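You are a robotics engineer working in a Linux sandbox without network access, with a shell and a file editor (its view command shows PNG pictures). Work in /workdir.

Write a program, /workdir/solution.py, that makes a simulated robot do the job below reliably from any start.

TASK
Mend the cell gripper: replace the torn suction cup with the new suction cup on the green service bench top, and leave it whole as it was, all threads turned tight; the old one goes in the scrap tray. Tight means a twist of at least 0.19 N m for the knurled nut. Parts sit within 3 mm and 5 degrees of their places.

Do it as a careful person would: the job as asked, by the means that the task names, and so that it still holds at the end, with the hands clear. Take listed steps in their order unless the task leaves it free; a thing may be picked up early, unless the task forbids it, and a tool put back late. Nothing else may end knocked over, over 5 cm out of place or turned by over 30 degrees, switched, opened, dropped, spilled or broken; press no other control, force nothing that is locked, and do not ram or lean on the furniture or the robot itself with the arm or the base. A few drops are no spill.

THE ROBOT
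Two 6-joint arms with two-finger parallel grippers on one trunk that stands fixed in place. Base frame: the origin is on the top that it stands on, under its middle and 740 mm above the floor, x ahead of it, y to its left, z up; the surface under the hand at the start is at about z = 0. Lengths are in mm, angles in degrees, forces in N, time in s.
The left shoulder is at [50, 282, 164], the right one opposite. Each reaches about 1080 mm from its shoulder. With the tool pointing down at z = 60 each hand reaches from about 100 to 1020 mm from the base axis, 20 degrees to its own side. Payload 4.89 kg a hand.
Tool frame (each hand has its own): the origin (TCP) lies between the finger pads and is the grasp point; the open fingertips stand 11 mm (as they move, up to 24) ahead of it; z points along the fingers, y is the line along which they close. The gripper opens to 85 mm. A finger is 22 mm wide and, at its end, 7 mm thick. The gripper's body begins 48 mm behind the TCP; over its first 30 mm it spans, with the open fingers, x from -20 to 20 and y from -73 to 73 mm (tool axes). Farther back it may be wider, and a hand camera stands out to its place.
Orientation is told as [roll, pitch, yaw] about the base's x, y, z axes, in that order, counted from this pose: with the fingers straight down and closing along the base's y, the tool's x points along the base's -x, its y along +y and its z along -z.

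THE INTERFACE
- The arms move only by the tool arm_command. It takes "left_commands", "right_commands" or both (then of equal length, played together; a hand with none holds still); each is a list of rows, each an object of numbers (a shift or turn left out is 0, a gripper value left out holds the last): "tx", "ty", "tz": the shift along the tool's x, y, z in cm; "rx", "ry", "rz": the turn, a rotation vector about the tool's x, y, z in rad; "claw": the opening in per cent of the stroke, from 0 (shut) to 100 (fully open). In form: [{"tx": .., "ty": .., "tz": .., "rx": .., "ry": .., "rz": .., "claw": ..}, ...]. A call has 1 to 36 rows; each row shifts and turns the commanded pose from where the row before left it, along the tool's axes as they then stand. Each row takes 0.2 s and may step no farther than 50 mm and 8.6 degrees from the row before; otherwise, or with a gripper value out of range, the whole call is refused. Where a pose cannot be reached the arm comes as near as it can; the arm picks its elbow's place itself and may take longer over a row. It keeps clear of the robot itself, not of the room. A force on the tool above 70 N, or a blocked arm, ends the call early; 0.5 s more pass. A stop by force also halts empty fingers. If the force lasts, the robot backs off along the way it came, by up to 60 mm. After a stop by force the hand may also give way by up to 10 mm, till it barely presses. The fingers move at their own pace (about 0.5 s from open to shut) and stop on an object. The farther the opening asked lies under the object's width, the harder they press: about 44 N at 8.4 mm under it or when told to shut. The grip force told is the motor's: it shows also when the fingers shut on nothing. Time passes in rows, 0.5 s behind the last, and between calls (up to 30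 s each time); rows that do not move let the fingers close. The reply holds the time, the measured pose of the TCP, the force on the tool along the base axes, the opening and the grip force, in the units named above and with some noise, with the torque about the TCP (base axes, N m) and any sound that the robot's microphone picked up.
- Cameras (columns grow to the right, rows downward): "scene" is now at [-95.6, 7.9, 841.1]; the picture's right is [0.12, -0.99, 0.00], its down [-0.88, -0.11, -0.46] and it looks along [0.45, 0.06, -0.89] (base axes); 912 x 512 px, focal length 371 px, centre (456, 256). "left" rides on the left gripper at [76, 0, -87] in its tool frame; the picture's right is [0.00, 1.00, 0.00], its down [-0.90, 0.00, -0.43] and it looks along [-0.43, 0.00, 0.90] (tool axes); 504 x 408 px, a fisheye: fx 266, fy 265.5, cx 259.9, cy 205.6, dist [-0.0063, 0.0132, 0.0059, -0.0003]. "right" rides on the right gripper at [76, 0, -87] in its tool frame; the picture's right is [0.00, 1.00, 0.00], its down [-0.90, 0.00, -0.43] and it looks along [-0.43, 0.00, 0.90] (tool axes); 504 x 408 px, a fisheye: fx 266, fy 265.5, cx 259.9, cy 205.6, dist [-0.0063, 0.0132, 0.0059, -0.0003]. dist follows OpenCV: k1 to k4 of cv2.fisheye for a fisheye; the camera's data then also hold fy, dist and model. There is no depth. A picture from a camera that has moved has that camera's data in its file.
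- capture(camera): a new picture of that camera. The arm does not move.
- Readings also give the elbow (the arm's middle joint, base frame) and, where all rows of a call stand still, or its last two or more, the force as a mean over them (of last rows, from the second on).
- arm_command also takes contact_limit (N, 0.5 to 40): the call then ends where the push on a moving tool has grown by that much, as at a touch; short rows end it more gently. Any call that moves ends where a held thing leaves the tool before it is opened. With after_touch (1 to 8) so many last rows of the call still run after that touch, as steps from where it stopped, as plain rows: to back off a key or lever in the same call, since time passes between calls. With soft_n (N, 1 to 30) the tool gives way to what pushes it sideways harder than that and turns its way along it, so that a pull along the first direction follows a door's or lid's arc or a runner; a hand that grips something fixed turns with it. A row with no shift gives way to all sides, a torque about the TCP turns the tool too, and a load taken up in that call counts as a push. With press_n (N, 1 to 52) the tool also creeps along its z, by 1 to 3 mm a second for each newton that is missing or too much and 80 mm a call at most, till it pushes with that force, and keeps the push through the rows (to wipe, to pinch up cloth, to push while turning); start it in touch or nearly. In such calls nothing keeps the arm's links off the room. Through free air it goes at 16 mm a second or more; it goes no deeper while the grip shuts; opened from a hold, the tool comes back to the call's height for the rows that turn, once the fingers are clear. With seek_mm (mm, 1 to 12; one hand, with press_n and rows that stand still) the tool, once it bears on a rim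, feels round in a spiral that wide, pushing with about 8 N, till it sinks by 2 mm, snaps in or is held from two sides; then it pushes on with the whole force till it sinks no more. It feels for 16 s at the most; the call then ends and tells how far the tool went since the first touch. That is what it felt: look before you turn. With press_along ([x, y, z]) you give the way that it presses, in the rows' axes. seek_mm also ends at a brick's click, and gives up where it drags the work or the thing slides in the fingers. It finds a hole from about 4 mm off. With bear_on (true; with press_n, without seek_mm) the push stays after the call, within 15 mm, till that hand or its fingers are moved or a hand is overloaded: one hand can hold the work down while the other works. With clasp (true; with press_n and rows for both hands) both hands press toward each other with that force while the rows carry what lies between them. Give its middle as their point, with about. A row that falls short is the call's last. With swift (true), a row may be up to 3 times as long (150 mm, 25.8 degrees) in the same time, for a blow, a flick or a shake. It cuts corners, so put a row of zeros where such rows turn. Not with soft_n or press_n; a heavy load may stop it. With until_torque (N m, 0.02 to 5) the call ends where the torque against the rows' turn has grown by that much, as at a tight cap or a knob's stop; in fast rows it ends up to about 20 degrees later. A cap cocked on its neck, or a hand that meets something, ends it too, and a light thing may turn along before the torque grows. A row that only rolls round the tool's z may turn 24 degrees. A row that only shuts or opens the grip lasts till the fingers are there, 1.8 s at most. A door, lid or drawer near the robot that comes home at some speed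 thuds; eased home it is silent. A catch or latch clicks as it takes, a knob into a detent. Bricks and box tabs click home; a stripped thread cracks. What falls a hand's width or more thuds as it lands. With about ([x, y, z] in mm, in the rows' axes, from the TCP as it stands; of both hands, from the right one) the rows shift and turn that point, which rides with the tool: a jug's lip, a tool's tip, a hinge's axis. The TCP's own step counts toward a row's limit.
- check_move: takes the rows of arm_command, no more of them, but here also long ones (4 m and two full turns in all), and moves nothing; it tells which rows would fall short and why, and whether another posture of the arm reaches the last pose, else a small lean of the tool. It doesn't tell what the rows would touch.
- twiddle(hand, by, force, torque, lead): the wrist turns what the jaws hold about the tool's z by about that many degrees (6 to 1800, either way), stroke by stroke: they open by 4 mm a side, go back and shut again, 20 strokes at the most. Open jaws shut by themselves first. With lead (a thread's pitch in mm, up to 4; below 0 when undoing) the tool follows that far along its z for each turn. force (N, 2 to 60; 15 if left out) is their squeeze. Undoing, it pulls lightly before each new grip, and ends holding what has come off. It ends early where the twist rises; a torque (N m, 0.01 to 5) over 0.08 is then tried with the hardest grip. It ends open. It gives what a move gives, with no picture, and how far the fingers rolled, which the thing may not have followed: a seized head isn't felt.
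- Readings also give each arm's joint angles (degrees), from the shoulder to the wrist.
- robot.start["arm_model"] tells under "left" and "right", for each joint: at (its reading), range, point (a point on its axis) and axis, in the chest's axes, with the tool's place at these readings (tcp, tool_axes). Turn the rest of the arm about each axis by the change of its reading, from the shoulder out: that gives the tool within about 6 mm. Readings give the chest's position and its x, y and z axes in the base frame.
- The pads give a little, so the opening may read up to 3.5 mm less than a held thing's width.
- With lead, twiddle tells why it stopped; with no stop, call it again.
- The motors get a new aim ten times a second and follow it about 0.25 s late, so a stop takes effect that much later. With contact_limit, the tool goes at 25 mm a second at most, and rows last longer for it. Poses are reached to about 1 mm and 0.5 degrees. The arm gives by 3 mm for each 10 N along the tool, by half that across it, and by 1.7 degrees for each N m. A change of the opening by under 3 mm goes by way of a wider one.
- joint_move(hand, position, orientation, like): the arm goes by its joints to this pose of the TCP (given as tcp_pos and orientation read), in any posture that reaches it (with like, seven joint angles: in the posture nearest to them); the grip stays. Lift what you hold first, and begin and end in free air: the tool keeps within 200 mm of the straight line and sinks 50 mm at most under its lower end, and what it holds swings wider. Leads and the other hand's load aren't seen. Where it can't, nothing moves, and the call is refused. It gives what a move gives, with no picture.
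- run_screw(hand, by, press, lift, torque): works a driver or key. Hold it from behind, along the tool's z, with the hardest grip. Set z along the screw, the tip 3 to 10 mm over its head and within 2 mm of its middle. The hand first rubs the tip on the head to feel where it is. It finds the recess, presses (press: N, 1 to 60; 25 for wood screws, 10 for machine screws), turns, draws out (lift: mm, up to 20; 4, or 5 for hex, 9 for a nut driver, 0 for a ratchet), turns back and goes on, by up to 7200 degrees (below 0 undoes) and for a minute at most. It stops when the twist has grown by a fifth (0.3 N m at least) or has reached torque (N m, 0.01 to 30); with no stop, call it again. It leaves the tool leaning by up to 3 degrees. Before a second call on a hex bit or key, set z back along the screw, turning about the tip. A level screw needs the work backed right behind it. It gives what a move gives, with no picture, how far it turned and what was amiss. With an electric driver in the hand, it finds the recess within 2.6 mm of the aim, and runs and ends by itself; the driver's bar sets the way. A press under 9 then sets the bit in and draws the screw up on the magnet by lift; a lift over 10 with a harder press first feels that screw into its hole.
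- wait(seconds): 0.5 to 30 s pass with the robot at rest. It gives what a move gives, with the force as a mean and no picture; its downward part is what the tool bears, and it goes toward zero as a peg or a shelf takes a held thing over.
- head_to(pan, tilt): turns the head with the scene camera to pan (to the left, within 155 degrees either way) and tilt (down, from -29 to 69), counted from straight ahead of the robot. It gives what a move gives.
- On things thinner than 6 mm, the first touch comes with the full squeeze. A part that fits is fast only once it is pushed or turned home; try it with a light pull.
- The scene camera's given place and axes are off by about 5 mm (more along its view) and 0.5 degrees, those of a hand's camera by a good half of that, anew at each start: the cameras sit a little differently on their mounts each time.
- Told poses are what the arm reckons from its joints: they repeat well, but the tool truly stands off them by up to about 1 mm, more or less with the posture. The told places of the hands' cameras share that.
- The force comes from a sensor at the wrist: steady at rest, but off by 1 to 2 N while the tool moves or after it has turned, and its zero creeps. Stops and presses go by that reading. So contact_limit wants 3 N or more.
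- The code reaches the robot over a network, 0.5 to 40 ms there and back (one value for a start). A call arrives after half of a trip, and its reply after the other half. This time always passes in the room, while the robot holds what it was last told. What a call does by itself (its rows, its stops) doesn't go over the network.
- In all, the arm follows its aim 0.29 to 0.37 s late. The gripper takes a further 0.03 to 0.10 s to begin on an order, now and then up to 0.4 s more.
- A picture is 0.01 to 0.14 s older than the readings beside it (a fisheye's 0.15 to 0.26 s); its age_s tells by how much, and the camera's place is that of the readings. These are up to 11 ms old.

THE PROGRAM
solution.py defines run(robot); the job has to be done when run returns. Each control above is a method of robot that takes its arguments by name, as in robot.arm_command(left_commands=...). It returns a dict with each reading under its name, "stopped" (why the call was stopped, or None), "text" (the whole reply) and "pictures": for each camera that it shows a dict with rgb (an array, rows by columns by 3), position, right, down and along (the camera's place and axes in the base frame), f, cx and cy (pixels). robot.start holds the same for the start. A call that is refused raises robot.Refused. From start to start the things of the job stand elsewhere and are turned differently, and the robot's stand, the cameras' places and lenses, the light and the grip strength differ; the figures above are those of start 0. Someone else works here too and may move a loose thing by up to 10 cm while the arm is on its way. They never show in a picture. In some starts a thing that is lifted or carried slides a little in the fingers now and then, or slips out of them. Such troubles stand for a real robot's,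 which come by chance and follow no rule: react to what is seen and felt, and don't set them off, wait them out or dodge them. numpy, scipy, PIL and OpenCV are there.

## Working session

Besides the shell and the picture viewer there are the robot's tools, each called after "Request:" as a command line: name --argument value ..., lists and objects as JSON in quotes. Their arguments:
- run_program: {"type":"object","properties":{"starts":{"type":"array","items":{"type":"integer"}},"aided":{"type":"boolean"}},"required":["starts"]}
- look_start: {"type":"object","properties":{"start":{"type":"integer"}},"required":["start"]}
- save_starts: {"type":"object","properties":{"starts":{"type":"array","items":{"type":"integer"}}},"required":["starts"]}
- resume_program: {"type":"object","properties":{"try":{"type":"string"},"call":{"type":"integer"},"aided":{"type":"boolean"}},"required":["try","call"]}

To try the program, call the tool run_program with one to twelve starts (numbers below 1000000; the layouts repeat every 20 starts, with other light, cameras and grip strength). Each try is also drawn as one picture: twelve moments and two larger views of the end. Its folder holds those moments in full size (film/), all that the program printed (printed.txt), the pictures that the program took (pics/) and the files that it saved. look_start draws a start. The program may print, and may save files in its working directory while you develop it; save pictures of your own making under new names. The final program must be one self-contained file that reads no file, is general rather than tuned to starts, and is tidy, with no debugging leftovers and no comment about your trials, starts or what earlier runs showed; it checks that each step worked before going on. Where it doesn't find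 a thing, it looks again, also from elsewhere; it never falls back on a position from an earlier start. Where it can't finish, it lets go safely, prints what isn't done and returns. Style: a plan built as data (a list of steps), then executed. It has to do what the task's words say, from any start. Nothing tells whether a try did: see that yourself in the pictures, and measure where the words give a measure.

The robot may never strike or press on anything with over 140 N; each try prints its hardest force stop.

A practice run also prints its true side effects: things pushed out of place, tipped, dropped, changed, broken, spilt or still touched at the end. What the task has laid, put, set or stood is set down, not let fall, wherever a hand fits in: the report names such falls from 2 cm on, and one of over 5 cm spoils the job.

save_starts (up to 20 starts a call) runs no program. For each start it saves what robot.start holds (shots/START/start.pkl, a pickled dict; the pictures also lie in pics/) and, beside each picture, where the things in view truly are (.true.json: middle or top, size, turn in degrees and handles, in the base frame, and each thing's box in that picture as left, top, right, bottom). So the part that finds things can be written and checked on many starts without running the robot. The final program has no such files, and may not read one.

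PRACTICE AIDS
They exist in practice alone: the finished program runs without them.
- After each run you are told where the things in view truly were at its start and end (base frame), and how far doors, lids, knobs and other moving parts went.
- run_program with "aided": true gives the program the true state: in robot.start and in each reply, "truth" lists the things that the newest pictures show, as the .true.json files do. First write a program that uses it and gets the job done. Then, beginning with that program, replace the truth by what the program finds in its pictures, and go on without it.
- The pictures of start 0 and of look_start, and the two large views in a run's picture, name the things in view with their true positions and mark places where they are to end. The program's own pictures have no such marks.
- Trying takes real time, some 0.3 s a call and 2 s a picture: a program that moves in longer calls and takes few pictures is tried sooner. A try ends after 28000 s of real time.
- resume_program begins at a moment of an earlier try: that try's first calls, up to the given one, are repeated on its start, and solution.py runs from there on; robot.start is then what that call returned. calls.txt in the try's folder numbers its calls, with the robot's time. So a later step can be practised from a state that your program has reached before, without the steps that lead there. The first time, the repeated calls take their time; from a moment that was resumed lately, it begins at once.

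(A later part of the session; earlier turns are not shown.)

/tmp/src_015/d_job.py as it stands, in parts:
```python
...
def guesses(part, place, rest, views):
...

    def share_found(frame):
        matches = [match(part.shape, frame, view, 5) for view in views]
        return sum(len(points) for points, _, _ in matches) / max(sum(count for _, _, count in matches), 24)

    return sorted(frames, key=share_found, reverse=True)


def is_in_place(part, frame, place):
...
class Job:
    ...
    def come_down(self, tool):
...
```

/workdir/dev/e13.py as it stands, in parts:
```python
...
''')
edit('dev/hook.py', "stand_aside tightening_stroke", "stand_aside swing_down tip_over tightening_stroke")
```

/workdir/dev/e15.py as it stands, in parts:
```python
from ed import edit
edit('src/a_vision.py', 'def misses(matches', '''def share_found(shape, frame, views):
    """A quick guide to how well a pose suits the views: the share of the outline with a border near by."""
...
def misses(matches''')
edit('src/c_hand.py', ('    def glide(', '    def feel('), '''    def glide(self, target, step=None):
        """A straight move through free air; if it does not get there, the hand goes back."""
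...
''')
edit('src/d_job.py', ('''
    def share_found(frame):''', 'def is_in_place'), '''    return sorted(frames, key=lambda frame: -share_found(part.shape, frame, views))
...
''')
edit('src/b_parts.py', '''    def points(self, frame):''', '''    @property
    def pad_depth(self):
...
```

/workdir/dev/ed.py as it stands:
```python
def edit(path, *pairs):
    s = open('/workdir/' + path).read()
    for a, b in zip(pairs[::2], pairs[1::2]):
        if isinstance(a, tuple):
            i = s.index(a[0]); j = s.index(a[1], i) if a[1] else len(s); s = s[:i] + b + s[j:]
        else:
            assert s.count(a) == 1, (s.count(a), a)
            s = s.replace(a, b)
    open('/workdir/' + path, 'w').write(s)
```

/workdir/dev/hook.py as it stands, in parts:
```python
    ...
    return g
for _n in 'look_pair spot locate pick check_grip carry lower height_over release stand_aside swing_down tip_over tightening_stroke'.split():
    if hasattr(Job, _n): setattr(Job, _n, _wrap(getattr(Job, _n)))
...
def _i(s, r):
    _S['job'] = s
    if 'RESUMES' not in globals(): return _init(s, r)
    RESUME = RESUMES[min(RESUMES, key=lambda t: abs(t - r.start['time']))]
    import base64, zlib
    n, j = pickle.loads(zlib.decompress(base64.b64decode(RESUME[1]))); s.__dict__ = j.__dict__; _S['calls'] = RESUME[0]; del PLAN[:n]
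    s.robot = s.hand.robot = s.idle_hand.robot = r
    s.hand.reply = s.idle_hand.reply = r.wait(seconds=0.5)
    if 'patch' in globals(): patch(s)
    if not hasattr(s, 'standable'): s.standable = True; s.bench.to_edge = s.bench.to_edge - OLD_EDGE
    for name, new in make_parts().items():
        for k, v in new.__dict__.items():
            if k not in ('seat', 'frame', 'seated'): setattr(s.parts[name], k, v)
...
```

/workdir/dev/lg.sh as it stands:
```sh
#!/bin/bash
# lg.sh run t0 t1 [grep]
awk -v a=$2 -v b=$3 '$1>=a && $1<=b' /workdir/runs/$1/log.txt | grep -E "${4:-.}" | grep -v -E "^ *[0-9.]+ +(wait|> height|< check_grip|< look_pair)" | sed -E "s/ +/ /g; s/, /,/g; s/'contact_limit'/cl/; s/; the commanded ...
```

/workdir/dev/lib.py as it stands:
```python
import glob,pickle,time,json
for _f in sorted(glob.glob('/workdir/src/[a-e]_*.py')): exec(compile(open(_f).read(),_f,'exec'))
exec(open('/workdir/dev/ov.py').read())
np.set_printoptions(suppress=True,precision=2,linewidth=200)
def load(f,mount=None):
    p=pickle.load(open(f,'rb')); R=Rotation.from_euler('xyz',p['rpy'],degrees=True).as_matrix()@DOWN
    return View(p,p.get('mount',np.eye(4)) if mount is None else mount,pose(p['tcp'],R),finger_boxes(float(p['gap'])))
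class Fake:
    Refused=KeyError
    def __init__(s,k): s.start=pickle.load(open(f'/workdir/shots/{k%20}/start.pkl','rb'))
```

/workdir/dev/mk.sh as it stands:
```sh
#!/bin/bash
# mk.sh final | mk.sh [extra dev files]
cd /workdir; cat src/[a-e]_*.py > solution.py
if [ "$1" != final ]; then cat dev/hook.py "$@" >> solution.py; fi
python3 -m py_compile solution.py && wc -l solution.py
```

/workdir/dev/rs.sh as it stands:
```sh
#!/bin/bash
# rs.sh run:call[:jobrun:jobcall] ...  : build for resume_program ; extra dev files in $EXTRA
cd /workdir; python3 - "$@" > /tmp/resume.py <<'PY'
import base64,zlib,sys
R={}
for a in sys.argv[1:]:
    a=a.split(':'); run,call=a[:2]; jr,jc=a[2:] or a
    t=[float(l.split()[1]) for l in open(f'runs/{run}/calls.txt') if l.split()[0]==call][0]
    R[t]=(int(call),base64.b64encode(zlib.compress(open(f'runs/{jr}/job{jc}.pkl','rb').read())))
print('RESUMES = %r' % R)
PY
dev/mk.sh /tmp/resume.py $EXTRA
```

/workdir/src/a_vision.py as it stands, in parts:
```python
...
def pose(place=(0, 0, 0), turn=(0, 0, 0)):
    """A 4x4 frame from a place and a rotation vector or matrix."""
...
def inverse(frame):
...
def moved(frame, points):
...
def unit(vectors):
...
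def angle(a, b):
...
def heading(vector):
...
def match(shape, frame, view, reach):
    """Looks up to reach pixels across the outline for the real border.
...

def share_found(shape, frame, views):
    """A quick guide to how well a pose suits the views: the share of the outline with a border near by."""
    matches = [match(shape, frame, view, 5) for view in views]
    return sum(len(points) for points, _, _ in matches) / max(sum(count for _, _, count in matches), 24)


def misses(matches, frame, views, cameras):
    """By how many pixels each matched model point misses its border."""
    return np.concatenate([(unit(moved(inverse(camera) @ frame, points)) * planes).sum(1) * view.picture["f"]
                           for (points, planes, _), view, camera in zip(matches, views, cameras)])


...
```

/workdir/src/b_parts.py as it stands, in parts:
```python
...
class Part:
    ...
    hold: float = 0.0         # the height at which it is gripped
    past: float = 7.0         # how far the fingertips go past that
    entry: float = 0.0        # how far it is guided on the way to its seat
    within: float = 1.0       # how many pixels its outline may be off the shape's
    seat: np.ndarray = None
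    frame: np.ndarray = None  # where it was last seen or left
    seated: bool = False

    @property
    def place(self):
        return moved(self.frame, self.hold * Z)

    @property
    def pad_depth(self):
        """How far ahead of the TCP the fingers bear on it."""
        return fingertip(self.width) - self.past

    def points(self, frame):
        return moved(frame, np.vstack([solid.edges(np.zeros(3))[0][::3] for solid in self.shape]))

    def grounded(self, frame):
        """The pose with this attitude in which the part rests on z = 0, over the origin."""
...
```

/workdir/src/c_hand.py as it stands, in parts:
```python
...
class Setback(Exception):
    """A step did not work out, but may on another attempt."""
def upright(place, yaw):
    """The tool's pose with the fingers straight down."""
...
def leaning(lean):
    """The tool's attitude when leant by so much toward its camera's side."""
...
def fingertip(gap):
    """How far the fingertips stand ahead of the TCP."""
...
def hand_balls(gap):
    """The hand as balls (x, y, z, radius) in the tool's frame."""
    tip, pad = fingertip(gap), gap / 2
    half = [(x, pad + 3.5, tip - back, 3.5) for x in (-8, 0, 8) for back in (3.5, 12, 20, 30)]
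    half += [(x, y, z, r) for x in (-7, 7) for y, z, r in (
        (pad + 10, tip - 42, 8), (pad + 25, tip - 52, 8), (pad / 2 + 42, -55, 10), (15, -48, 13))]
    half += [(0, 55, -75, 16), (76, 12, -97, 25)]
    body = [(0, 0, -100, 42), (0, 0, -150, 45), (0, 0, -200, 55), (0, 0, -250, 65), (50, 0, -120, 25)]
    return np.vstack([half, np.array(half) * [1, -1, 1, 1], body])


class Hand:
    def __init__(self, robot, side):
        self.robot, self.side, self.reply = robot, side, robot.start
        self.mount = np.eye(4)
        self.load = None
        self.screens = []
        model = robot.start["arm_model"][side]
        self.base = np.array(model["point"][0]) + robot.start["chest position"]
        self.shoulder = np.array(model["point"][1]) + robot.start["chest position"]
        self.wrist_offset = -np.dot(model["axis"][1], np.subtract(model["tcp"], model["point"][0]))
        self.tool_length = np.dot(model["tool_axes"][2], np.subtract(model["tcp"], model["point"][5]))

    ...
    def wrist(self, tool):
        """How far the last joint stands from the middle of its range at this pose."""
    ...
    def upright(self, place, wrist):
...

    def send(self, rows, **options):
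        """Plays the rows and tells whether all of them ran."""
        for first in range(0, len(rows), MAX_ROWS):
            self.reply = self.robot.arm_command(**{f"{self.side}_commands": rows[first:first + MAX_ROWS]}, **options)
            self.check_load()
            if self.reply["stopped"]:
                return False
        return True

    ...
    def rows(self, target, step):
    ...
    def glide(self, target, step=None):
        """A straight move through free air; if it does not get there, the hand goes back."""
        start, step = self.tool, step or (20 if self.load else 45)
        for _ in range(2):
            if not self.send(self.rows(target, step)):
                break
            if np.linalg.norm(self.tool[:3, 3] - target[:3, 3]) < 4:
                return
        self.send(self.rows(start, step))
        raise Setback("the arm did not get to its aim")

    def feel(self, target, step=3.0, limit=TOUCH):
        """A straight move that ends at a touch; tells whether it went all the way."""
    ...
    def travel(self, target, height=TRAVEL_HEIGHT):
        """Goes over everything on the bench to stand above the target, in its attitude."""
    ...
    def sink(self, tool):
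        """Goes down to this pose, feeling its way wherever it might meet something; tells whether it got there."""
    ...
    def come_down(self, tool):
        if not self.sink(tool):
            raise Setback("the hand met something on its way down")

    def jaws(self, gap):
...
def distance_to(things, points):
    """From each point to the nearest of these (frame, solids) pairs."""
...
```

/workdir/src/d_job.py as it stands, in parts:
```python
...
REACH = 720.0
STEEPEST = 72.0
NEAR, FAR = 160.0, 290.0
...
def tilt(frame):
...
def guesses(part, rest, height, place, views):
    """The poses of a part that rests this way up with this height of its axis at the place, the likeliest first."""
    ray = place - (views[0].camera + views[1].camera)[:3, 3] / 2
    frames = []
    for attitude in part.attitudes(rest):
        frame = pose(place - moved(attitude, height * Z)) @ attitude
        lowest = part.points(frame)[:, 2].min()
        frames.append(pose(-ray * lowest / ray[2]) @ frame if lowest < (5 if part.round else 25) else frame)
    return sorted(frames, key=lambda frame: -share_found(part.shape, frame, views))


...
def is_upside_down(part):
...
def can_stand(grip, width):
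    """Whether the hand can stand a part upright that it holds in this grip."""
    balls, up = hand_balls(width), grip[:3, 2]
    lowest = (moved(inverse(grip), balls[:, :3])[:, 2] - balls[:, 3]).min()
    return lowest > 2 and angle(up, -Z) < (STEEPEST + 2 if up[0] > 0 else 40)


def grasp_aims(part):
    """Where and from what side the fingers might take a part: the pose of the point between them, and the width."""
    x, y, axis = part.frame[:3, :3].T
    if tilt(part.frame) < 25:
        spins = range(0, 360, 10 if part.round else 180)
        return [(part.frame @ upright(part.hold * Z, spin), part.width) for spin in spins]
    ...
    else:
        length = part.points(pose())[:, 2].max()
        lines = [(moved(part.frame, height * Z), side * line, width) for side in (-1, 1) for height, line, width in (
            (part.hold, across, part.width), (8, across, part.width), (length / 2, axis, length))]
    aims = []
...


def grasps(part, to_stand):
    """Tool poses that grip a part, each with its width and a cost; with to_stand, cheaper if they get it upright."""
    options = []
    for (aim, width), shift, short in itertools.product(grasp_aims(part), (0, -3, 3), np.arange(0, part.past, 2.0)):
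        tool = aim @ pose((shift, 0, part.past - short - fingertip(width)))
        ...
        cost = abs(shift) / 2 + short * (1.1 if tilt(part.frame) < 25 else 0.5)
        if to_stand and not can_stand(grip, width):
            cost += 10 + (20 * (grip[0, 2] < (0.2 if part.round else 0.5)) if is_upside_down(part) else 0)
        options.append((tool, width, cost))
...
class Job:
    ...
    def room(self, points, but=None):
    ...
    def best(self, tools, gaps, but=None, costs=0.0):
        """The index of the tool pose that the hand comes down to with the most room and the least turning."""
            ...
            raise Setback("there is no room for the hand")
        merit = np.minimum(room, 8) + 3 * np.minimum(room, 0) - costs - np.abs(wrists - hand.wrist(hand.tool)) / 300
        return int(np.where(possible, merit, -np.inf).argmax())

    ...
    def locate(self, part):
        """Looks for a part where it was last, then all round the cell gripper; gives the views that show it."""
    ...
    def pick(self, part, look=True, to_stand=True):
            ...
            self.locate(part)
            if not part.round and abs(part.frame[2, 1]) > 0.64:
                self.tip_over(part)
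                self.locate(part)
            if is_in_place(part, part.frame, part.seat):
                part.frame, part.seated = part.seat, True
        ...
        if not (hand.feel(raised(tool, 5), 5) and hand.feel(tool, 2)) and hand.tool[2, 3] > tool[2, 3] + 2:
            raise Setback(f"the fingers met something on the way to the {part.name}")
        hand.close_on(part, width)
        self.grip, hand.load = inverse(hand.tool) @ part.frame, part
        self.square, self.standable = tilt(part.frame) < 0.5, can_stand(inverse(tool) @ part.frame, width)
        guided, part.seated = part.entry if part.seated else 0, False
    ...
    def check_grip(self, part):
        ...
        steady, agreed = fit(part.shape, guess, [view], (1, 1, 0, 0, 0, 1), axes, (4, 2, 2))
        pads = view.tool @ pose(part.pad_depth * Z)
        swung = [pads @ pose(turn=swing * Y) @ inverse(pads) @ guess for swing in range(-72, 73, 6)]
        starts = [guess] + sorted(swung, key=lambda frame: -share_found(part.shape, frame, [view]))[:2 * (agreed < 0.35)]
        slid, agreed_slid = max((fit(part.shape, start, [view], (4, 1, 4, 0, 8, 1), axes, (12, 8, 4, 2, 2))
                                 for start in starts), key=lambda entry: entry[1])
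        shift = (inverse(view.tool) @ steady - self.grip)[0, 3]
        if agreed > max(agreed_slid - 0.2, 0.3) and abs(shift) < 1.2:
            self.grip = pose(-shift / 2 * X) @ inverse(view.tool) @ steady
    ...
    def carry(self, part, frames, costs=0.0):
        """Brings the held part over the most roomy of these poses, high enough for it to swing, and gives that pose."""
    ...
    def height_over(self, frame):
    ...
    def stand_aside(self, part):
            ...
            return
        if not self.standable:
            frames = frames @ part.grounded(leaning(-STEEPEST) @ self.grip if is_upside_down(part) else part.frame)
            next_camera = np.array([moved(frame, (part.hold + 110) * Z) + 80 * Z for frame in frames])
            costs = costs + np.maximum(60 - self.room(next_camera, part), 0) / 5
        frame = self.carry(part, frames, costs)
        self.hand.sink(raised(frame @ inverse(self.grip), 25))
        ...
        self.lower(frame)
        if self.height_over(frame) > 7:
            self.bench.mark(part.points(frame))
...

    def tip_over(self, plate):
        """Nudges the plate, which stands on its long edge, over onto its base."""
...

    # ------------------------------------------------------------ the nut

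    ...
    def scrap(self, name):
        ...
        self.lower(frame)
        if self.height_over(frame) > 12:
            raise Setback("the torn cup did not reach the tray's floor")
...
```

```bash
cd /workdir; awk '$1>=603 && $1<=615' runs/019_start18/log.txt | grep ' arm_\| wait' | cut -c1-420; echo; dev/lg.sh 020_start106 0 300 | grep -v 'fit 2 (6' | sed 's/suct [^;]*; reta [^;]*; knur [^;]*; //' | grep -v '> look_pair\|> spot\|locate' | grep -v '^ *[0-9.]* a [0-9]* \[' | cut -c1-170 | head -50; echo; grep -m3 'out of reach\|leant' runs/021_start107/log.txt | cut -c1-400;  dev/lg.sh 021_start107 0 420 '< spot|PIC|!!' | cut -c1-170 | head -12
```

```text
 603.5       arm_ l 12  [485.1, 304.8, 195.7] [3.4, 74.4, 81.2] [0.0, 0.5, -0.8] [-0.05, -0.01, 0.02] 26.1 42.6 
 610.2      arm_ l 8 {'contact_limit': 10} [485.4, 304.9, 44.1] [3.4, 74.0, 80.8] [0.2, 0.5, 0.2] [0.0, 0.01, 0.01] 22.4 2.8 
 611.2       wait l 0 {'seconds': 0.5} [485.4, 304.9, 44.3] [3.4, 74.0, 80.7] [0.0, 0.0, 0.3] [0.04, 0.0, 0.0] 0.0 34.6 
 611.9        arm_ l 4  [485.3, 304.9, 44.1] [3.4, 74.0, 80.7] [0.1, -0.1, 0.3] [0.03, 0.02, 0.0] 0.0 34.1 ['stopped in row 1 (left hand): the held thing left the tool; the commanded pose is now the measured one']
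 612.7        arm_ l 1  [485.4, 304.9, 44.3] [3.4, 74.0, 80.7] [-0.2, 0.0, 0.0] [0.0, 0.02, 0.03] 0.0 34.6 
 614.1        arm_ l 4  [485.3, 304.7, 190.3] [3.3, 73.7, 80.6] [-0.2, -0.1, -0.2] [-0.03, 0.02, 0.01] 0.0 34.4 

 198.3 SAVED 141 scrap torn cup
 198.3 > scrap . torn cup
 202.6 PIC v001 torn [357,-71,9] t96 y-97.0; scra [308,-126,18] t0 y-14.0
 204.7 PIC v002 torn [357,-71,9] t96 y-97.0; scra [308,-126,18] t0 y-14.0
 204.7 fit 2 (3,3,0.2,0,0,3) (<[ 309.2 -128. -0. ] tilt 0.0 yaw 166.2>,0.753)
 204.7 < spot <[ 309.2 -128. -0. ] tilt 0.0 yaw 166.2>
 204.7 > pick . torn cup
 208.9 PIC v003 torn [357,-71,9] t96 y-97.0; scra [308,-126,18] t0 y-14.0
 211.0 PIC v004 torn [357,-71,9] t96 y-97.0; scra [308,-126,18] t0 y-14.0
 211.0 < spot <[331.9 -64.3 5.8] tilt 80.7 yaw 77.0>
 218.7 PIC v005 torn [357,-71,9] t96 y-97.0; scra [308,-126,18] t0 y-14.0
 220.8 PIC v006 torn [357,-71,9] t96 y-97.0; scra [308,-126,18] t0 y-14.0
 220.8 < spot <[331.3 -65.5 12.2] tilt 89.2 yaw 78.3>
 233.0 a 5 {cl: 10} [356.0,-75.6,97.0] [-0.9,-15.2,78.4] [-0.6,0.3,2.1] [-0.02,0.05,-0.01] 64.4 0.6 ["stopped in row 4 : touch
 233.0 !! pick Setback('the hand met something on its way down')
 233.0 !! scrap Setback('the hand met something on its way down')
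 233.0 SAVED 170 scrap torn cup
 233.0 > scrap . torn cup
 238.4 PIC v007 torn [357,-71,9] t96 y-97.0; scra [308,-126,18] t0 y-14.0
 240.4 PIC v008 torn [357,-71,9] t96 y-97.0; scra [308,-126,18] t0 y-14.0
 240.4 fit 2 (3,3,0.2,0,0,3) (<[ 309.3 -127.9 -0. ] tilt 0.0 yaw 166.2>,0.799)
 240.4 < spot <[ 309.3 -127.9 -0. ] tilt 0.0 yaw 166.2>
 240.4 > pick . torn cup
 244.8 PIC v009 torn [357,-71,9] t96 y-97.0; scra [308,-126,18] t0 y-14.0
 246.9 PIC v010 torn [357,-71,9] t96 y-97.0; scra [308,-126,18] t0 y-14.0
 246.9 < spot <[331.6 -64.4 7.7] tilt 86.7 yaw 77.5>
 262.7 a 6 {cl: 10} [382.5,-75.8,64.0] [0.0,-25.4,167.1] [-0.6,-0.5,-0.1] [0.07,-0.06,-0.04] 25.2 0.2 
 263.7 PIC v011 torn [357,-71,9] t96 y-97.0; scra [308,-126,18] t0 y-14.0
 263.7 fit 1 (2,2,0,0,0,1) (<[330.2 -65.4 7.7] tilt 86.7 yaw 78.7>,0.594)
 264.9 a 7 {cl: 6.0} [383.0,-75.9,60.9] [-0.2,-25.0,167.2] [0.8,1.1,1.9] [-0.05,0.03,0.01] 25.2 0.1 ["stopped in row 3 : touch
 264.9 !! pick Setback('the fingers met something on the way to the torn cup')
 264.9 !! scrap Setback('the fingers met something on the way to the torn cup')
 264.9 SAVED 196 scrap torn cup
 264.9 > scrap . torn cup
 272.0 PIC v012 torn [357,-71,9] t96 y-97.0; scra [308,-126,18] t0 y-14.0
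 274.1 PIC v013 torn [357,-71,9] t96 y-97.0; scra [308,-126,18] t0 y-14.0
 274.1 fit 2 (3,3,0.2,0,0,3) (<[ 309.1 -128.6 0. ] tilt 0.0 yaw 166.0>,0.832)
 274.1 < spot <[ 309.1 -128.6 0. ] tilt 0.0 yaw 166.0>
 274.1 > pick . torn cup
 278.6 PIC v014 torn [357,-71,9] t96 y-97.0; scra [308,-126,18] t0 y-14.0
 280.7 PIC v015 torn [357,-71,9] t96 y-97.0; scra [308,-126,18] t0 y-14.0
 280.7 < spot <[331.5 -65.5 7.9] tilt 86.7 yaw 79.3>
 293.0 a 5 {cl: 10} [382.3,-75.9,64.6] [0.1,-25.1,168.9] [0.7,-0.2,0.1] [0.04,0.08,-0.01] 24.8 0.1 
 294.1 PIC v016 torn [357,-71,9] t96 y-97.0; scra [308,-126,18] t0 y-14.0
 294.1 fit 1 (2,2,0,0,0,1) (<[332.6 -66.5 7.9] tilt 86.7 yaw 79.5>,0.598)
 295.3 a 7 {cl: 6.0} [382.4,-75.8,60.9] [0.2,-25.1,168.9] [0.2,0.3,2.2] [-0.06,0.05,-0.02] 24.8 0.1 ["stopped in row 3 : touch
 295.3 !! pick Setback('the fingers met something on the way to the torn cup')
 295.3 !! scrap Setback('the fingers met something on the way to the torn cup')
 295.3 SAVED 222 scrap torn cup
 295.3 > scrap . torn cup

 400.2       arm_ l 4 {'contact_limit': 25} [105.0, -70.0, 84.4] [-1.0, 71.6, -151.5] [-2.5, -0.8, 9.0] [0.14, -0.44, -0.08] 32.0 40.8 ['left hand out of reach, approached as far as the arm can: row 4 (row 4: the arm would meet the other arm; short by 4.0 mm and 0.0 degrees)']
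 401.1       arm_ l 6 {'contact_limit': 25} [105.0, -69.9, 84.3] [-1.0, 71.6, -151.4] [-2.3, -1.2, 8.9] [0.13, -0.42, -0.05] 32.0 40.8 ['left hand out of reach, approached as far as the arm can: row 1 (row 1: the arm would meet the other arm; short by 3.0 mm and 0.0 degrees)']
 402.0       arm_ l 9 {'contact_limit': 25} [105.1, -69.9, 84.2] [-1.0, 71.6, -151.4] [-1.7, -1.3, 8.6] [0.14, -0.4, 0.0] 32.0 40.5 ['left hand out of reach, approached as far as the arm can: row 1 (row 1: the arm would meet the other arm; short by 4.0 mm and 0.0 degrees)']
 356.3 PIC v001 suct [268,-18,90] t0 y-78.0; reta [107,70,10] t180 y-64.0; knur [408,-52,8] t0 y-50.0; torn [269,-171,30] t0 y-97.0; scra [268,-169,18] t0 y-90.0
 358.4 PIC v002 suct [268,-18,90] t0 y-78.0; reta [107,70,10] t180 y-64.0; knur [408,-52,8] t0 y-50.0; torn [269,-171,30] t0 y-97.0; scra [268,-169,18] t0 y-90.0
 358.4 < spot <[107.6 70.6 20.3] tilt 177.8 yaw 115.9>
 370.3 PIC v003 suct [268,-18,90] t0 y-78.0; reta [107,70,10] t180 y-64.0; knur [408,-52,8] t0 y-50.0; torn [269,-171,30] t0 y-97.0; scra [268,-169,18] t0 y-90.0
 417.8 !! look_pair Setback('the arm did not get to its aim')
 417.8 !! locate Setback('the arm did not get to its aim')
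 417.8 !! pick Setback('the arm did not get to its aim')
 417.8 !! seat Setback('the arm did not get to its aim')
```

```bash
cd /workdir; grep -h "left the tool" runs/0*/log.txt | grep -o '\] [0-9.]* [0-9.]* \[.stopped' | sort | uniq -c; awk '$1>=405 && $1<=420' runs/021_start107/log.txt | grep ' arm_\| wait' | cut -c1-300 | tail -8
```

```text
      1 ] 0.0 25.1 ['stopped
      1 ] 0.0 30.3 ['stopped
      1 ] 0.0 32.7 ['stopped
      1 ] 0.0 34.1 ['stopped
      1 ] 0.0 34.2 ['stopped
      1 ] 0.0 34.4 ['stopped
 410.6        arm_ l 1  [106.3, -69.3, 190.2] [-1.7, 71.0, -152.1] [0.7, 0.1, -0.6] [0.04, -0.04, 0.02] 85.1 0.2 
 413.4        arm_ l 11  [106.3, -69.4, 190.6] [-0.1, -0.2, -97.5] [0.8, 2.2, -1.7] [-0.41, 0.17, -0.02] 85.1 0.0 
 414.7        arm_ l 3  [106.4, -69.2, 190.1] [-0.1, -0.2, -41.5] [0.5, 3.4, -2.4] [-0.65, 0.13, -0.01] 85.1 0.1 
 415.8        arm_ l 2  [103.4, -135.3, 190.3] [0.1, -0.1, -44.8] [0.2, 3.3, -2.7] [-0.63, 0.09, 0.01] 85.1 0.0 ['left hand out of reach, approached as far as the arm can: row 2 (row 2: the arm would meet the other arm; short by 4.0 mm and 0.0 degrees)']
 416.7        arm_ l 1  [103.4, -135.1, 190.5] [-0.1, -0.2, -44.8] [0.2, 3.0, -2.6] [-0.59, 0.08, 0.01] 85.1 0.0 ['left hand out of reach, approached as far as the arm can: row 1 (row 1: the arm would meet the other arm; short by 4.0 mm and 0.0 degrees)']
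 417.8        arm_ l 2  [105.8, -69.2, 189.3] [-0.2, -0.2, -41.7] [0.1, 3.7, -2.6] [-0.67, 0.05, 0.01] 85.1 0.2 
 418.9        arm_ l 2  [103.9, -133.8, 190.6] [0.4, 0.4, -44.7] [0.4, 4.2, -3.1] [-0.73, 0.11, 0.01] 85.1 0.1 ['left hand out of reach, approached as far as the arm can: row 2 (row 2: the arm would meet the other arm; short by 6.0 mm and 0.0 degrees)']
 419.7        arm_ l 1  [104.0, -135.3, 190.2] [0.2, 0.3, -44.7] [0.3, 3.0, -2.9] [-0.58, 0.1, 0.01] 85.1 0.1 ['left hand out of reach, approached as far as the arm can: row 1 (row 1: the arm would meet the other arm; short by 4.0 mm and 0.0 degrees)']
```

```bash
cd /workdir/dev; cat > e16.py <<'EOF'
from ed import edit
edit('src/c_hand.py', '''    body = [(0, 0, -100, 42), (0, 0, -150, 45), (0, 0, -200, 55), (0, 0, -250, 65), (50, 0, -120, 25)]
''', '''    body = [(x, 0, z, r) for x, z, r in (
        (0, -100, 42), (0, -150, 45), (0, -200, 55), (0, -250, 65), (50, -120, 25), (-38, -100, 20))]
''',
'''        self.screens = []
''', '''        self.screens = []
        self.blocked = []  # poses that it did not get to
''',
'''        self.send(self.rows(start, step))
''', '''        self.blocked.append(target)
        self.send(self.rows(start, step))
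''',
'''        if not self.sink(tool):
''', '''        if not self.sink(tool):
            self.blocked.append(tool)
''',
'''    def send(self''', '''    def awkwardness(self, tool):
        """A cost for turning the wrist, for bringing it back near the trunk, and for poses like those that were blocked."""
        like = sum(np.linalg.norm((tool - other)[:2, 3]) < 60 and np.trace(tool[:3, :3].T @ other[:3, :3]) > 2.9
                   for other in self.blocked)
        behind = max(170 - moved(tool, -self.tool_length * Z)[0], 0)
        return abs(self.wrist(tool) - self.wrist(self.tool)) / 300 + behind / 20 + 10 * like

    def send(self''')
edit('src/b_parts.py', '''    @property
    def pad_depth''', '''    @property
    def height(self):
        return self.points(pose())[:, 2].max()

    @property
    def pad_depth''')
edit('src/d_job.py', 'STEEPEST = 72.0', 'STEEPEST = 70.0',
'''        merit = np.minimum(room, 8) + 3 * np.minimum(room, 0) - costs - np.abs(wrists - hand.wrist(hand.tool)) / 300
''', '''        merit = np.minimum(room, 8) + 3 * np.minimum(room, 0) - costs - list(map(hand.awkwardness, tools))
''',
'return lowest > 2 and angle(up, -Z) < (STEEPEST + 2 if', 'return lowest > 6 and angle(up, -Z) < (STEEPEST if',
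'''        length = part.points(pose())[:, 2].max()
''', '', '(length / 2, axis, length))]', '(part.height / 2, axis, part.height))]',
('    options = []\n    for (aim', '        if to_stand and'), '''    options, shifts = [], (0 * X, -3 * X, 3 * X, -4 * Y, 4 * Y)
    for (aim, width), shift, short in itertools.product(grasp_aims(part), shifts, np.arange(0, part.past, 2.0)):
        tool = aim @ pose(shift + (part.past - short - fingertip(width)) * Z)
        grip = inverse(tool) @ part.frame
        cost = np.abs(shift) @ (0.5, 1.5, 0) + short * (1.1 if tilt(part.frame) < 25 else 0.5)
''',
'(0.2 if part.round else 0.5)', '(0.35 if part.round else 0.5)',
'''            raise Setback(f"the fingers met something''', '''            hand.blocked.append(tool)
            raise Setback(f"the fingers met something''',
'''        self.grip, hand.load = inverse(hand.tool) @ part.frame, part
''', '''        grip = inverse(hand.tool) @ part.frame
        self.grip, hand.load = pose(-moved(grip, part.height / 2 * Z) * Y) @ grip, part
''',
'''            frames = frames @ part.grounded(leaning(-STEEPEST) @ self.grip if is_upside_down(part) else part.frame)
''', '''            on_its_side = leaning(max(90 - angle(self.grip[:3, 2], -Z), -STEEPEST)) @ self.grip
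            frames = frames @ part.grounded(on_its_side if is_upside_down(part) else part.frame)
''',
'self.height_over(frame) > 7:', 'self.height_over(frame) > 12:')
edit('dev/hook.py', "    if not hasattr(s, 'standable')", "    s.hand.blocked = []; s.idle_hand.blocked = []\n    if not hasattr(s, 'standable')")
EOF
python3 e16.py; cd ..; python3 dev/t_grasp.py | grep -A1 '^[a-z]' | grep -v '^--'; dev/rs.sh 013_start18:359:014_start18:267 015_start106:140 015_start107:267
```

```text
nut [180.   0.   0.] 1440 378
  cost 13.0 w 26 lean 25 camz 73 tcp [-0.    9.76 26.03] up [0.42 0.   0.91] stand False rolled tilt 85
nut [90.  0.  0.] 480 474
  cost 10.0 w 26 lean 0 camz 117 tcp [-0.   -0.59 30.05] up [ 1.  0. -0.] stand False rolled tilt 20
nut [93.  0.  0.] 480 474
  cost 10.0 w 26 lean 0 camz 117 tcp [-0.   -0.59 30.24] up [1.   0.   0.05] stand False rolled tilt 23
nut [40.  0.  0.] 320 306
  cost 2.0 w 26 lean 35 camz 57 tcp [ -0.   -12.48  29.42] up [ 0.09  0.   -1.  ] stand True rolled tilt 65
plate [180.   0.   0.] 160 160
  cost 10.0 w 32 lean 35 camz 58 tcp [-31.64  -0.62  30.31] up [0.57 0.   0.82] stand False rolled tilt 75
plate [  0. 170.   0.] 160 160
  cost 10.0 w 32 lean 25 camz 85 tcp [28.04  0.62 38.28] up [0.57 0.   0.82] stand False rolled tilt 75
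new cup [90.  0.  0.] 960 378
  cost 6.0 w 13 lean 25 camz 75 tcp [  0.   -26.93  28.62] up [ 0.91  0.   -0.42] stand True rolled tilt 5
new cup [96.  0.  0.] 960 300
  cost 7.0 w 13 lean 35 camz 54 tcp [  0.   -31.24  26.54] up [ 0.87  0.   -0.48] stand True rolled tilt 9
new cup [50.  0.  0.] 960 440
  cost 0.0 w 13 lean 0 camz 129 tcp [  0.   -13.65  42.17] up [ 0.77  0.   -0.64] stand True rolled tilt 20
new cup [0. 0. 0.] 1440 1440
  cost 0.0 w 13 lean 0 camz 140 tcp [ 0.    0.   53.28] up [ 0.  0. -1.] stand True rolled tilt 70
new cup [180.   0.   0.] 2880 720
  cost 16.0 w 13 lean 25 camz 74 tcp [ 0.    9.12 27.56] up [0.42 0.   0.91] stand False rolled tilt 85
1439 solution.py
```

```bash
cd /workdir; python3 - <<'EOF'
import sys; sys.path.insert(0,'dev')
from ed import edit
edit('src/d_job.py', "[:, 2] - balls[:, 3]).min()\n    return lowest > 6", "[:, 2] - 1.25 * balls[:, 3]).min()\n    return lowest > 1")
EOF
python3 dev/t_grasp.py | grep -A1 '^nut' | grep -v '^--'; dev/rs.sh 013_start18:359:014_start18:267 015_start106:140 015_start107:267
```

```text
nut [180.   0.   0.] 1440 378
  cost 13.0 w 26 lean 25 camz 73 tcp [-0.    9.76 26.03] up [0.42 0.   0.91] stand False rolled tilt 85
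nut [90.  0.  0.] 480 474
  cost 3.5 w 26 lean 25 camz 78 tcp [ -0.   -12.22  30.8 ] up [ 0.91  0.   -0.42] stand True rolled tilt 5
nut [93.  0.  0.] 480 474
  cost 3.5 w 26 lean 35 camz 56 tcp [ -0.   -15.15  28.7 ] up [ 0.85  0.   -0.53] stand True rolled tilt 12
nut [40.  0.  0.] 320 306
  cost 0.0 w 26 lean 35 camz 54 tcp [ -0.   -10.18  26.15] up [ 0.09  0.   -1.  ] stand True rolled tilt 65
1439 solution.py
```

Request:
resume_program --try "013_start18" --call 359 --aided true

```text
start 18: the program ran to its end; ended at 511 s after 33 calls; force stops 0; side effects: grip nut is still touched; picture: runs/022_start18/film.png
truly, at the start (base frame, mm): suction cup middle [368.0, 9.0, 90.0], turned -90.0 degrees; suction cup middle [368.0, 30.0, 90.0], turned -90.0 degrees; suction cup middle [236.0, 108.0, 26.0], turned 47.0 degrees; suction cup middle [368.0, -87.0, 90.0], turned -90.0 degrees; retaining plate middle [368.0, -29.0, 98.0], turned -90.0 degrees; knurled nut middle [368.0, -29.0, 115.0], turned -90.0 degrees; torn suction cup middle [368.0, -67.0, 90.0], turned -90.0 degrees; grip scrap top [368.0, -219.0, 4.0], turned -90.0 degrees; scrap tray middle [368.0, -219.0, 18.0], turned -90.0 degrees
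truly, at the end (base frame, mm): suction cup middle [368.0, 9.0, 90.0], turned -90.0 degrees; suction cup middle [368.0, 30.0, 90.0], turned -90.0 degrees; suction cup middle [368.0, -67.0, 90.0], turned 26.0 degrees; suction cup middle [368.0, -87.0, 90.0], turned -90.0 degrees; retaining plate middle [369.0, -29.0, 98.0], turned -90.0 degrees; knurled nut middle [240.0, 91.0, 37.0], turned 177.0 degrees; torn suction cup middle [368.0, -219.0, 30.0], turned -100.0 degrees; grip scrap top [368.0, -219.0, 4.0], turned -90.0 degrees; scrap tray middle [368.0, -219.0, 18.0], turned -90.0 degrees; battery cell middle [290.0, 461.0, 37.0], turned 65.0 degrees; battery cell middle [354.0, 461.0, 37.0], turned 107.0 degrees; battery cell middle [290.0, 493.0, 37.0], turned -2.0 degrees; battery cell middle [354.0, 493.0, 37.0], turned 40.0 degrees
set the nut on its stud: the nut has swung round in the fingers
set the nut on its stud: there is no room for the hand
set the nut on its stud: there is no room for the hand
set the nut on its stud: there is no room for the hand
set the nut on its stud: there is no room for the hand
set the nut on its stud: there is no room for the hand
set the nut on its stud: there is no room for the hand
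set the nut on its stud: there is no room for the hand
set the nut on its stud: there is no room for the hand
set the nut on its stud: there is no room for the hand
draw the hand clear: there is no room for the hand
draw the hand clear: there is no room for the hand
draw the hand clear: there is no room for the hand
draw the hand clear: there is no room for the hand
draw the hand clear: there is no room for the hand
draw the hand clear: there is no room for the hand
draw the hand clear: there is no room for the hand
draw the hand clear: there is no room for the hand
draw the hand clear: there is no room for the hand
draw the hand clear: there is no room for the hand
Not done: set the nut on its stud; turn the nut tight; check the finished work
```

Request:
resume_program --try "015_start106" --call 140 --aided true

```text
start 106: the program ran to its end; ended at 528 s after 260 calls; force stops 0; side effects: grip cup worn was dropped, not set down; picture: runs/023_start106/film.png
truly, at the start (base frame, mm): suction cup middle [318.0, 59.0, 90.0], turned -90.0 degrees; suction cup middle [318.0, 80.0, 90.0], turned -90.0 degrees; suction cup middle [254.0, 25.0, 26.0], turned -126.0 degrees; suction cup middle [318.0, -37.0, 90.0], turned -90.0 degrees; retaining plate middle [318.0, 21.0, 98.0], turned -90.0 degrees; knurled nut middle [318.0, 21.0, 115.0], turned -90.0 degrees; torn suction cup middle [318.0, -17.0, 90.0], turned -90.0 degrees; grip scrap top [308.0, -126.0, 4.0], turned -14.0 degrees
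truly, at the end (base frame, mm): suction cup middle [318.0, 59.0, 90.0], turned -90.0 degrees; suction cup middle [318.0, 80.0, 90.0], turned -90.0 degrees; suction cup middle [254.0, 25.0, 26.0], turned -126.0 degrees; suction cup middle [318.0, -38.0, 90.0], turned -90.0 degrees; retaining plate middle [424.0, 20.0, 10.0], turned -92.0 degrees; knurled nut middle [192.0, -27.0, 8.0], turned -70.0 degrees; torn suction cup middle [357.0, -71.0, 9.0], turned -97.0 degrees; grip scrap top [308.0, -130.0, 4.0], turned -15.0 degrees; scrap tray middle [308.0, -130.0, 18.0], turned -15.0 degrees
put the torn cup in the scrap tray: the fingers met something on the way to the torn cup
put the torn cup in the scrap tray: the fingers met something on the way to the torn cup
put the torn cup in the scrap tray: the hand met something on its way down
put the torn cup in the scrap tray: the fingers met something on the way to the torn cup
put the torn cup in the scrap tray: the hand met something on its way down
put the torn cup in the scrap tray: the torn cup is no longer where it was seen
put the torn cup in the scrap tray: the fingers met something on the way to the torn cup
put the torn cup in the scrap tray: the torn cup is no longer where it was seen
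put the torn cup in the scrap tray: the torn cup is no longer where it was seen
put the torn cup in the scrap tray: the torn cup is no longer where it was seen
Not done: put the torn cup in the scrap tray; seat the new cup; put the retaining plate back; set the nut on its stud; turn the nut tight; check the finished work
```

Request:
resume_program --try "015_start107" --call 267 --aided true

```text
start 107: the program ran to its end; ended at 691 s after 266 calls; force stops 0; side effects: none; picture: runs/024_start107/film.png
truly, at the start (base frame, mm): suction cup middle [268.0, 59.0, 90.0], turned -90.0 degrees; suction cup middle [268.0, 80.0, 90.0], turned -90.0 degrees; suction cup middle [184.0, 142.0, 26.0], turned -42.0 degrees; suction cup middle [268.0, -37.0, 90.0], turned -90.0 degrees; retaining plate middle [268.0, 21.0, 98.0], turned -90.0 degrees; knurled nut middle [268.0, 21.0, 115.0], turned -90.0 degrees; torn suction cup middle [268.0, -17.0, 90.0], turned -90.0 degrees; grip scrap top [268.0, -169.0, 4.0], turned -90.0 degrees
truly, at the end (base frame, mm): suction cup middle [268.0, 59.0, 90.0], turned -90.0 degrees; suction cup middle [268.0, 79.0, 90.0], turned -90.0 degrees; suction cup middle [268.0, -18.0, 90.0], turned -78.0 degrees; suction cup middle [268.0, -38.0, 90.0], turned -88.0 degrees; retaining plate middle [268.0, 21.0, 98.0], turned -90.0 degrees; knurled nut middle [268.0, 21.0, 115.0], turned -98.0 degrees; torn suction cup middle [269.0, -171.0, 30.0], turned -97.0 degrees; grip scrap top [268.0, -169.0, 4.0], turned -90.0 degrees; scrap tray middle [268.0, -169.0, 18.0], turned -90.0 degrees
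put the retaining plate back: the plate slipped out of the fingers
The cell gripper is mended.
```

```bash
cd /workdir; dev/lg.sh 022_start18 495 512 'fit|PIC|GRIP' | cut -c1-200; dev/lg.sh 023_start106 0 600 'touch|< spot|fit 1|!! pick' | grep -v '309\.\|308\.' | cut -c1-170; python3 dev/sheet.py /tmp/s.png 1 2 $(ls runs/023_start106/pics/*left.png | tail -n +1 | sort -V | tail -12 | head -4)
```

```text
 496.4 GRIP <[-5.1 0.1 14.2] tilt 26.5 yaw 91.3>
 511.0 PIC v006 suct [368,-67,90] t0 y26.0; reta [369,-29,98] t0 y-90.0; knur [240,91,37] t91 y177.0; torn [368,-219,30] t0 y-100.0; scra [368,-219,18] t0 y-90.0
 511.0 fit 1 (1,1,0,0,0,1) (<[240.4 83. 37.9] tilt 90.0 yaw 1.1>,0)
 511.0 fit 1 (4,1,4,0,8,1) (<[240.4 81.1 36.9] tilt 88.9 yaw 1.1>,0.115)
 511.0 fit 1 (4,1,4,0,8,1) (<[242. 87.7 33.1] tilt 37.6 yaw 2.1>,0.543)
 511.0 fit 1 (4,1,4,0,8,1) (<[240.4 87. 33.9] tilt 38.1 yaw 2.3>,0.343)
 211.0 < spot <[332.1 -63.7 6. ] tilt 81.0 yaw 75.0>
 221.9 < spot <[331.2 -64.6 8.5] tilt 88.1 yaw 77.3>
 239.9 fit 1 (2,2,0,0,0,1) (<[333.5 -65.7 8.5] tilt 88.1 yaw 78.0>,0.625)
 241.4 !! pick Setback('the fingers met something on the way to the torn cup')
 257.3 < spot <[331.7 -65.2 8.4] tilt 88.0 yaw 79.3>
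 270.6 fit 1 (2,2,0,0,0,1) (<[333.3 -66.5 8.4] tilt 88.0 yaw 79.7>,0.631)
 272.2 !! pick Setback('the fingers met something on the way to the torn cup')
 287.4 < spot <[331.5 -66.1 7.9] tilt 86.6 yaw 79.9>
 302.2 !! pick Setback('the hand met something on its way down')
 316.2 < spot <[330.9 -66.4 9.1] tilt 90.0 yaw 79.7>
 335.0 fit 1 (2,2,0,0,0,1) (<[331.4 -66. 9.1] tilt 90.0 yaw 79.2>,0.536)
 336.4 !! pick Setback('the fingers met something on the way to the torn cup')
 352.6 < spot <[331.4 -66.2 8.4] tilt 88.1 yaw 80.3>
 367.6 !! pick Setback('the hand met something on its way down')
 381.6 < spot <[331.8 -66.4 11.9] tilt 87.7 yaw 79.0>
 398.1 fit 1 (2,2,0,0,0,1) (<[335.5 -63.1 11.9] tilt 87.7 yaw 79.8>,0.11)
 398.1 !! pick Setback('the torn cup is no longer where it was seen')
 412.4 < spot <[331.7 -65.8 8.1] tilt 86.9 yaw 78.1>
 430.8 fit 1 (2,2,0,0,0,1) (<[333.2 -66.4 8.1] tilt 86.9 yaw 78.6>,0.649)
 432.4 !! pick Setback('the fingers met something on the way to the torn cup')
 447.6 < spot <[331.3 -65.7 9. ] tilt 89.6 yaw 79.1>
 465.1 fit 1 (2,2,0,0,0,1) (<[333.1 -66. 9. ] tilt 89.6 yaw 79.2>,0.0455)
 465.1 !! pick Setback('the torn cup is no longer where it was seen')
 479.3 < spot <[331.1 -65.9 8.9] tilt 89.4 yaw 78.6>
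 494.4 fit 1 (2,2,0,0,0,1) (<[331.1 -65.9 8.9] tilt 89.4 yaw 78.6>,0)
 494.4 !! pick Setback('the torn cup is no longer where it was seen')
 508.7 < spot <[331.3 -66. 8.7] tilt 88.9 yaw 78.7>
 525.5 fit 1 (2,2,0,0,0,1) (<[332.2 -66.5 8.7] tilt 88.9 yaw 78.7>,0.00763)
 525.5 !! pick Setback('the torn cup is no longer where it was seen')
```

View /tmp/s.png

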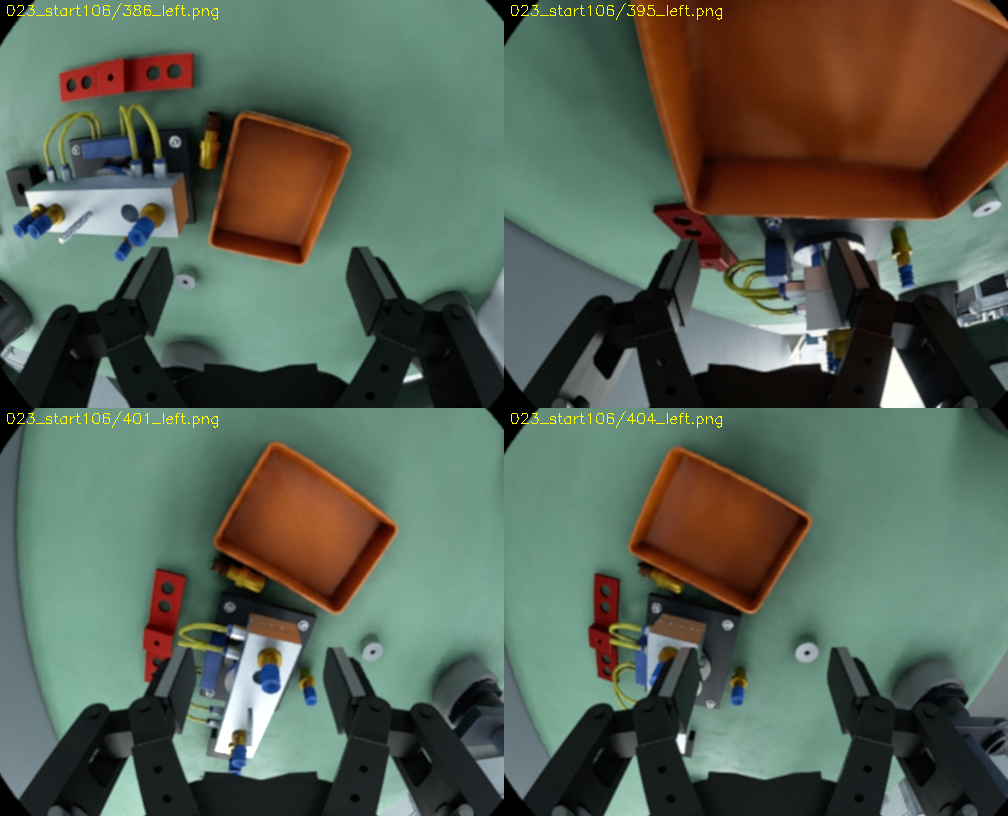

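```bash
cd /workdir; dev/lg.sh 023_start106 0 600 | grep -B0 'touch' | cut -c1-150; dev/lg.sh 023_start106 0 300 '< spot|PIC' | grep -o 'scra.*\|< spot <\[ 30.*' | uniq; cat > dev/t_tray.py <<'EOF'
exec(open('/workdir/dev/lib.py').read())
import re
for f in sorted(glob.glob('runs/012_start*/log.txt')):
    s=open(f).read()
    L=s.split('\n'); tr=None; out=[]
    for i,l in enumerate(L):
        m=re.search(r'scra \[(.*?)\] t(\S+) y(\S+)',l)
        if m: tr=np.array(eval(m.group(1)),float)
        if '> spot' in l: who=l
        m=re.search(r'< spot <\[(.*?)\]',l)
        if m and 'tray' in who: out.append(np.round(np.array(m.group(1).split(),float)[:2]-tr[:2],1).tolist())
    print(f[5:17],out)
EOF
python3 dev/t_tray.py
```

```text
 241.4 a 7 {cl: 6.0} [388.9,-72.8,54.0] [0.1,-34.8,167.5] [1.0,0.4,1.3] [-0.1,0.03,0.06] 24.8 0.0 ["stopped in row 4 : touch
--
 272.2 a 7 {cl: 6.0} [385.6,-75.5,54.1] [-0.1,-14.6,169.3] [0.5,0.2,1.0] [-0.05,0.01,0.01] 25.2 0.2 ["stopped in row 5 : touch
--
 302.2 a 6 {cl: 10} [355.7,-75.4,98.6] [-3.3,-14.9,80.7] [-0.2,-1.2,2.0] [0.06,0.04,0.0] 64.4 0.6 ["stopped in row 5 : touch
--
 336.4 a 7 {cl: 6.0} [387.0,-76.6,53.8] [0.1,-35.4,169.5] [0.5,0.0,1.2] [0.01,-0.03,-0.01] 25.2 0.0 ["stopped in row 4 : touch
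--
 367.6 a 6 {cl: 10} [356.3,-75.3,97.6] [-1.9,-14.9,80.7] [-0.1,-0.9,1.7] [0.03,0.04,0.01] 64.4 0.3 ["stopped in row 5 : touch
--
 432.4 a 7 {cl: 6.0} [384.6,-76.9,54.2] [0.0,-14.8,168.3] [0.5,0.2,0.8] [-0.07,0.04,0.02] 25.2 0.2 ["stopped in row 5 : touch
scra [308,-126,18] t0 y-14.0
< spot <[ 309.3 -128. -0. ] tilt 0.0 yaw 166.1>
scra [308,-126,18] t0 y-14.0
< spot <[ 309.4 -128.3 -0.1] tilt 0.0 yaw 166.2>
scra [308,-126,18] t0 y-14.0
scra [308,-129,18] t0 y-14.0
< spot <[ 309.3 -130.5 -0. ] tilt 0.0 yaw 165.2>
scra [308,-129,18] t0 y-14.0
012_start1/l [[1.7, -1.4], [1.0, -1.4], [1.3, -1.4]]
012_start10/ [[0.5, -1.4], [0.9, -0.8], [0.5, -1.0]]
012_start11/ [[2.5, -1.1], [1.8, -0.8], [1.9, -0.7]]
012_start12/ [[0.6, -1.0], [1.4, -1.0], [1.5, -0.8]]
012_start15/ [[1.4, 0.0], [1.6, -0.4], [1.4, -0.7]]
012_start17/ [[1.4, -0.5], [1.9, -1.0], [1.9, -1.2]]
012_start2/l [[-0.5, -0.2], [0.5, -0.6], [0.5, -0.7]]
012_start4/l [[1.1, 0.0], [1.4, -0.3], [1.3, -0.6]]
012_start5/l [[2.1, -2.2], [1.5, -1.4], [1.2, -1.5]]
012_start6/l [[1.0, -1.7], [1.6, -1.7], [1.5, -2.0]]
012_start8/l [[2.1, -0.2], [1.8, -0.1], [1.8, -0.3]]
012_start9/l [[0.4, -1.3], [0.4, 0.1], [0.5, 0.0]]
```

```bash
cd /workdir/dev; cat > e17.py <<'EOF'
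from ed import edit
edit('src/d_job.py',
('        pads = view.tool @ pose(part.pad_depth', '        slid, agreed_slid = max'), '''        starts = [guess]
        if agreed < 0.35 and not part.round:
            pads = view.tool @ pose(part.pad_depth * Z)
            starts = [pads @ pose(turn=swing * Y) @ inverse(pads) @ guess for swing in range(-70, 71, 10)]
''',
('        if not self.standable:\n            on_its', '        frame = self.carry(part, frames, costs)'), '''        attitude = pose()
        if not self.standable:
            on_its_side = leaning(max(90 - angle(self.grip[:3, 2], -Z), -STEEPEST)) @ self.grip
            attitude = part.grounded(on_its_side if is_upside_down(part) else part.frame)
            next_camera = (frames @ attitude @ pose((part.hold + 110) * Z))[:, :3, 3] + 80 * Z
            costs = costs + np.maximum(60 - self.room(next_camera, part), 0) / 5
        if not self.square:
            as_it_hangs = part.grounded(leaning(0) @ self.grip)
            frames, costs = np.vstack([frames @ attitude, frames @ as_it_hangs]), np.append(costs, costs + 40)
''',
('    def tip_over(', '    # ------------------------------------------------------------ the nut'), '''    def nudge(self, part, place, shift):
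        """Brings the shut fingertips down at the place and pushes the part by moving them on."""
        hand = self.hand
        tools = [upright(place + fingertip(0) * Z, heading(shift) + turn) for turn in (-90, 90)]
        tool = tools[self.best(tools, 0, part)]
        hand.jaws(0)
        hand.travel(tool)
        hand.come_down(tool)
        hand.feel(pose(shift) @ tool, 2)
        hand.feel(pose(-5 * unit(shift)) @ hand.tool)
        self.locate(part)

    def lay_open(self, part):
        """Tips the plate off its long edge, or slides the tray a little away from a part that lies against it."""
        tray = self.parts["tray"]
        to_tray = distance_to([(tray.frame, tray.shape)], part.points(part.frame)).min()
        if not part.round and abs(part.frame[2, 1]) > 0.64:
            way = unit(part.frame[:3, 2] * (1, 1, 0))
            self.nudge(part, moved(part.frame, part.height * Z) + 14 * way + 7 * Z, -28 * way)
        elif tilt(part.frame) > 25 and -3 < to_tray < 12:
            side = moved(inverse(tray.frame), part.place)[:2] / TRAY_HALF
            axis = np.abs(side).argmax()
            way = -np.sign(side[axis]) * tray.frame[:3, axis]
            self.nudge(tray, tray.place + (TRAY_HALF[axis] - 20) * way + 15 * Z, 32 * way)
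            self.locate(part)

''',
'''            if not part.round and abs(part.frame[2, 1]) > 0.64:
                self.tip_over(part)
                self.locate(part)
''', '''            self.lay_open(part)
''')
edit('src/a_vision.py', ('def share_found', 'def misses('), '')
edit('src/d_job.py', '''    return sorted(frames, key=lambda frame: -share_found(part.shape, frame, views))
''', '''
    def share_found(frame):
        matches = [match(part.shape, frame, view, 5) for view in views]
        return sum(len(points) for points, _, _ in matches) / max(sum(count for _, _, count in matches), 24)

    return sorted(frames, key=share_found, reverse=True)
''')
edit('dev/hook.py', 'tip_over', 'nudge draw_out')
EOF
python3 e17.py; cd ..; dev/rs.sh 013_start18:359:014_start18:267 015_start106:140
```

```text
1456 solution.py
```

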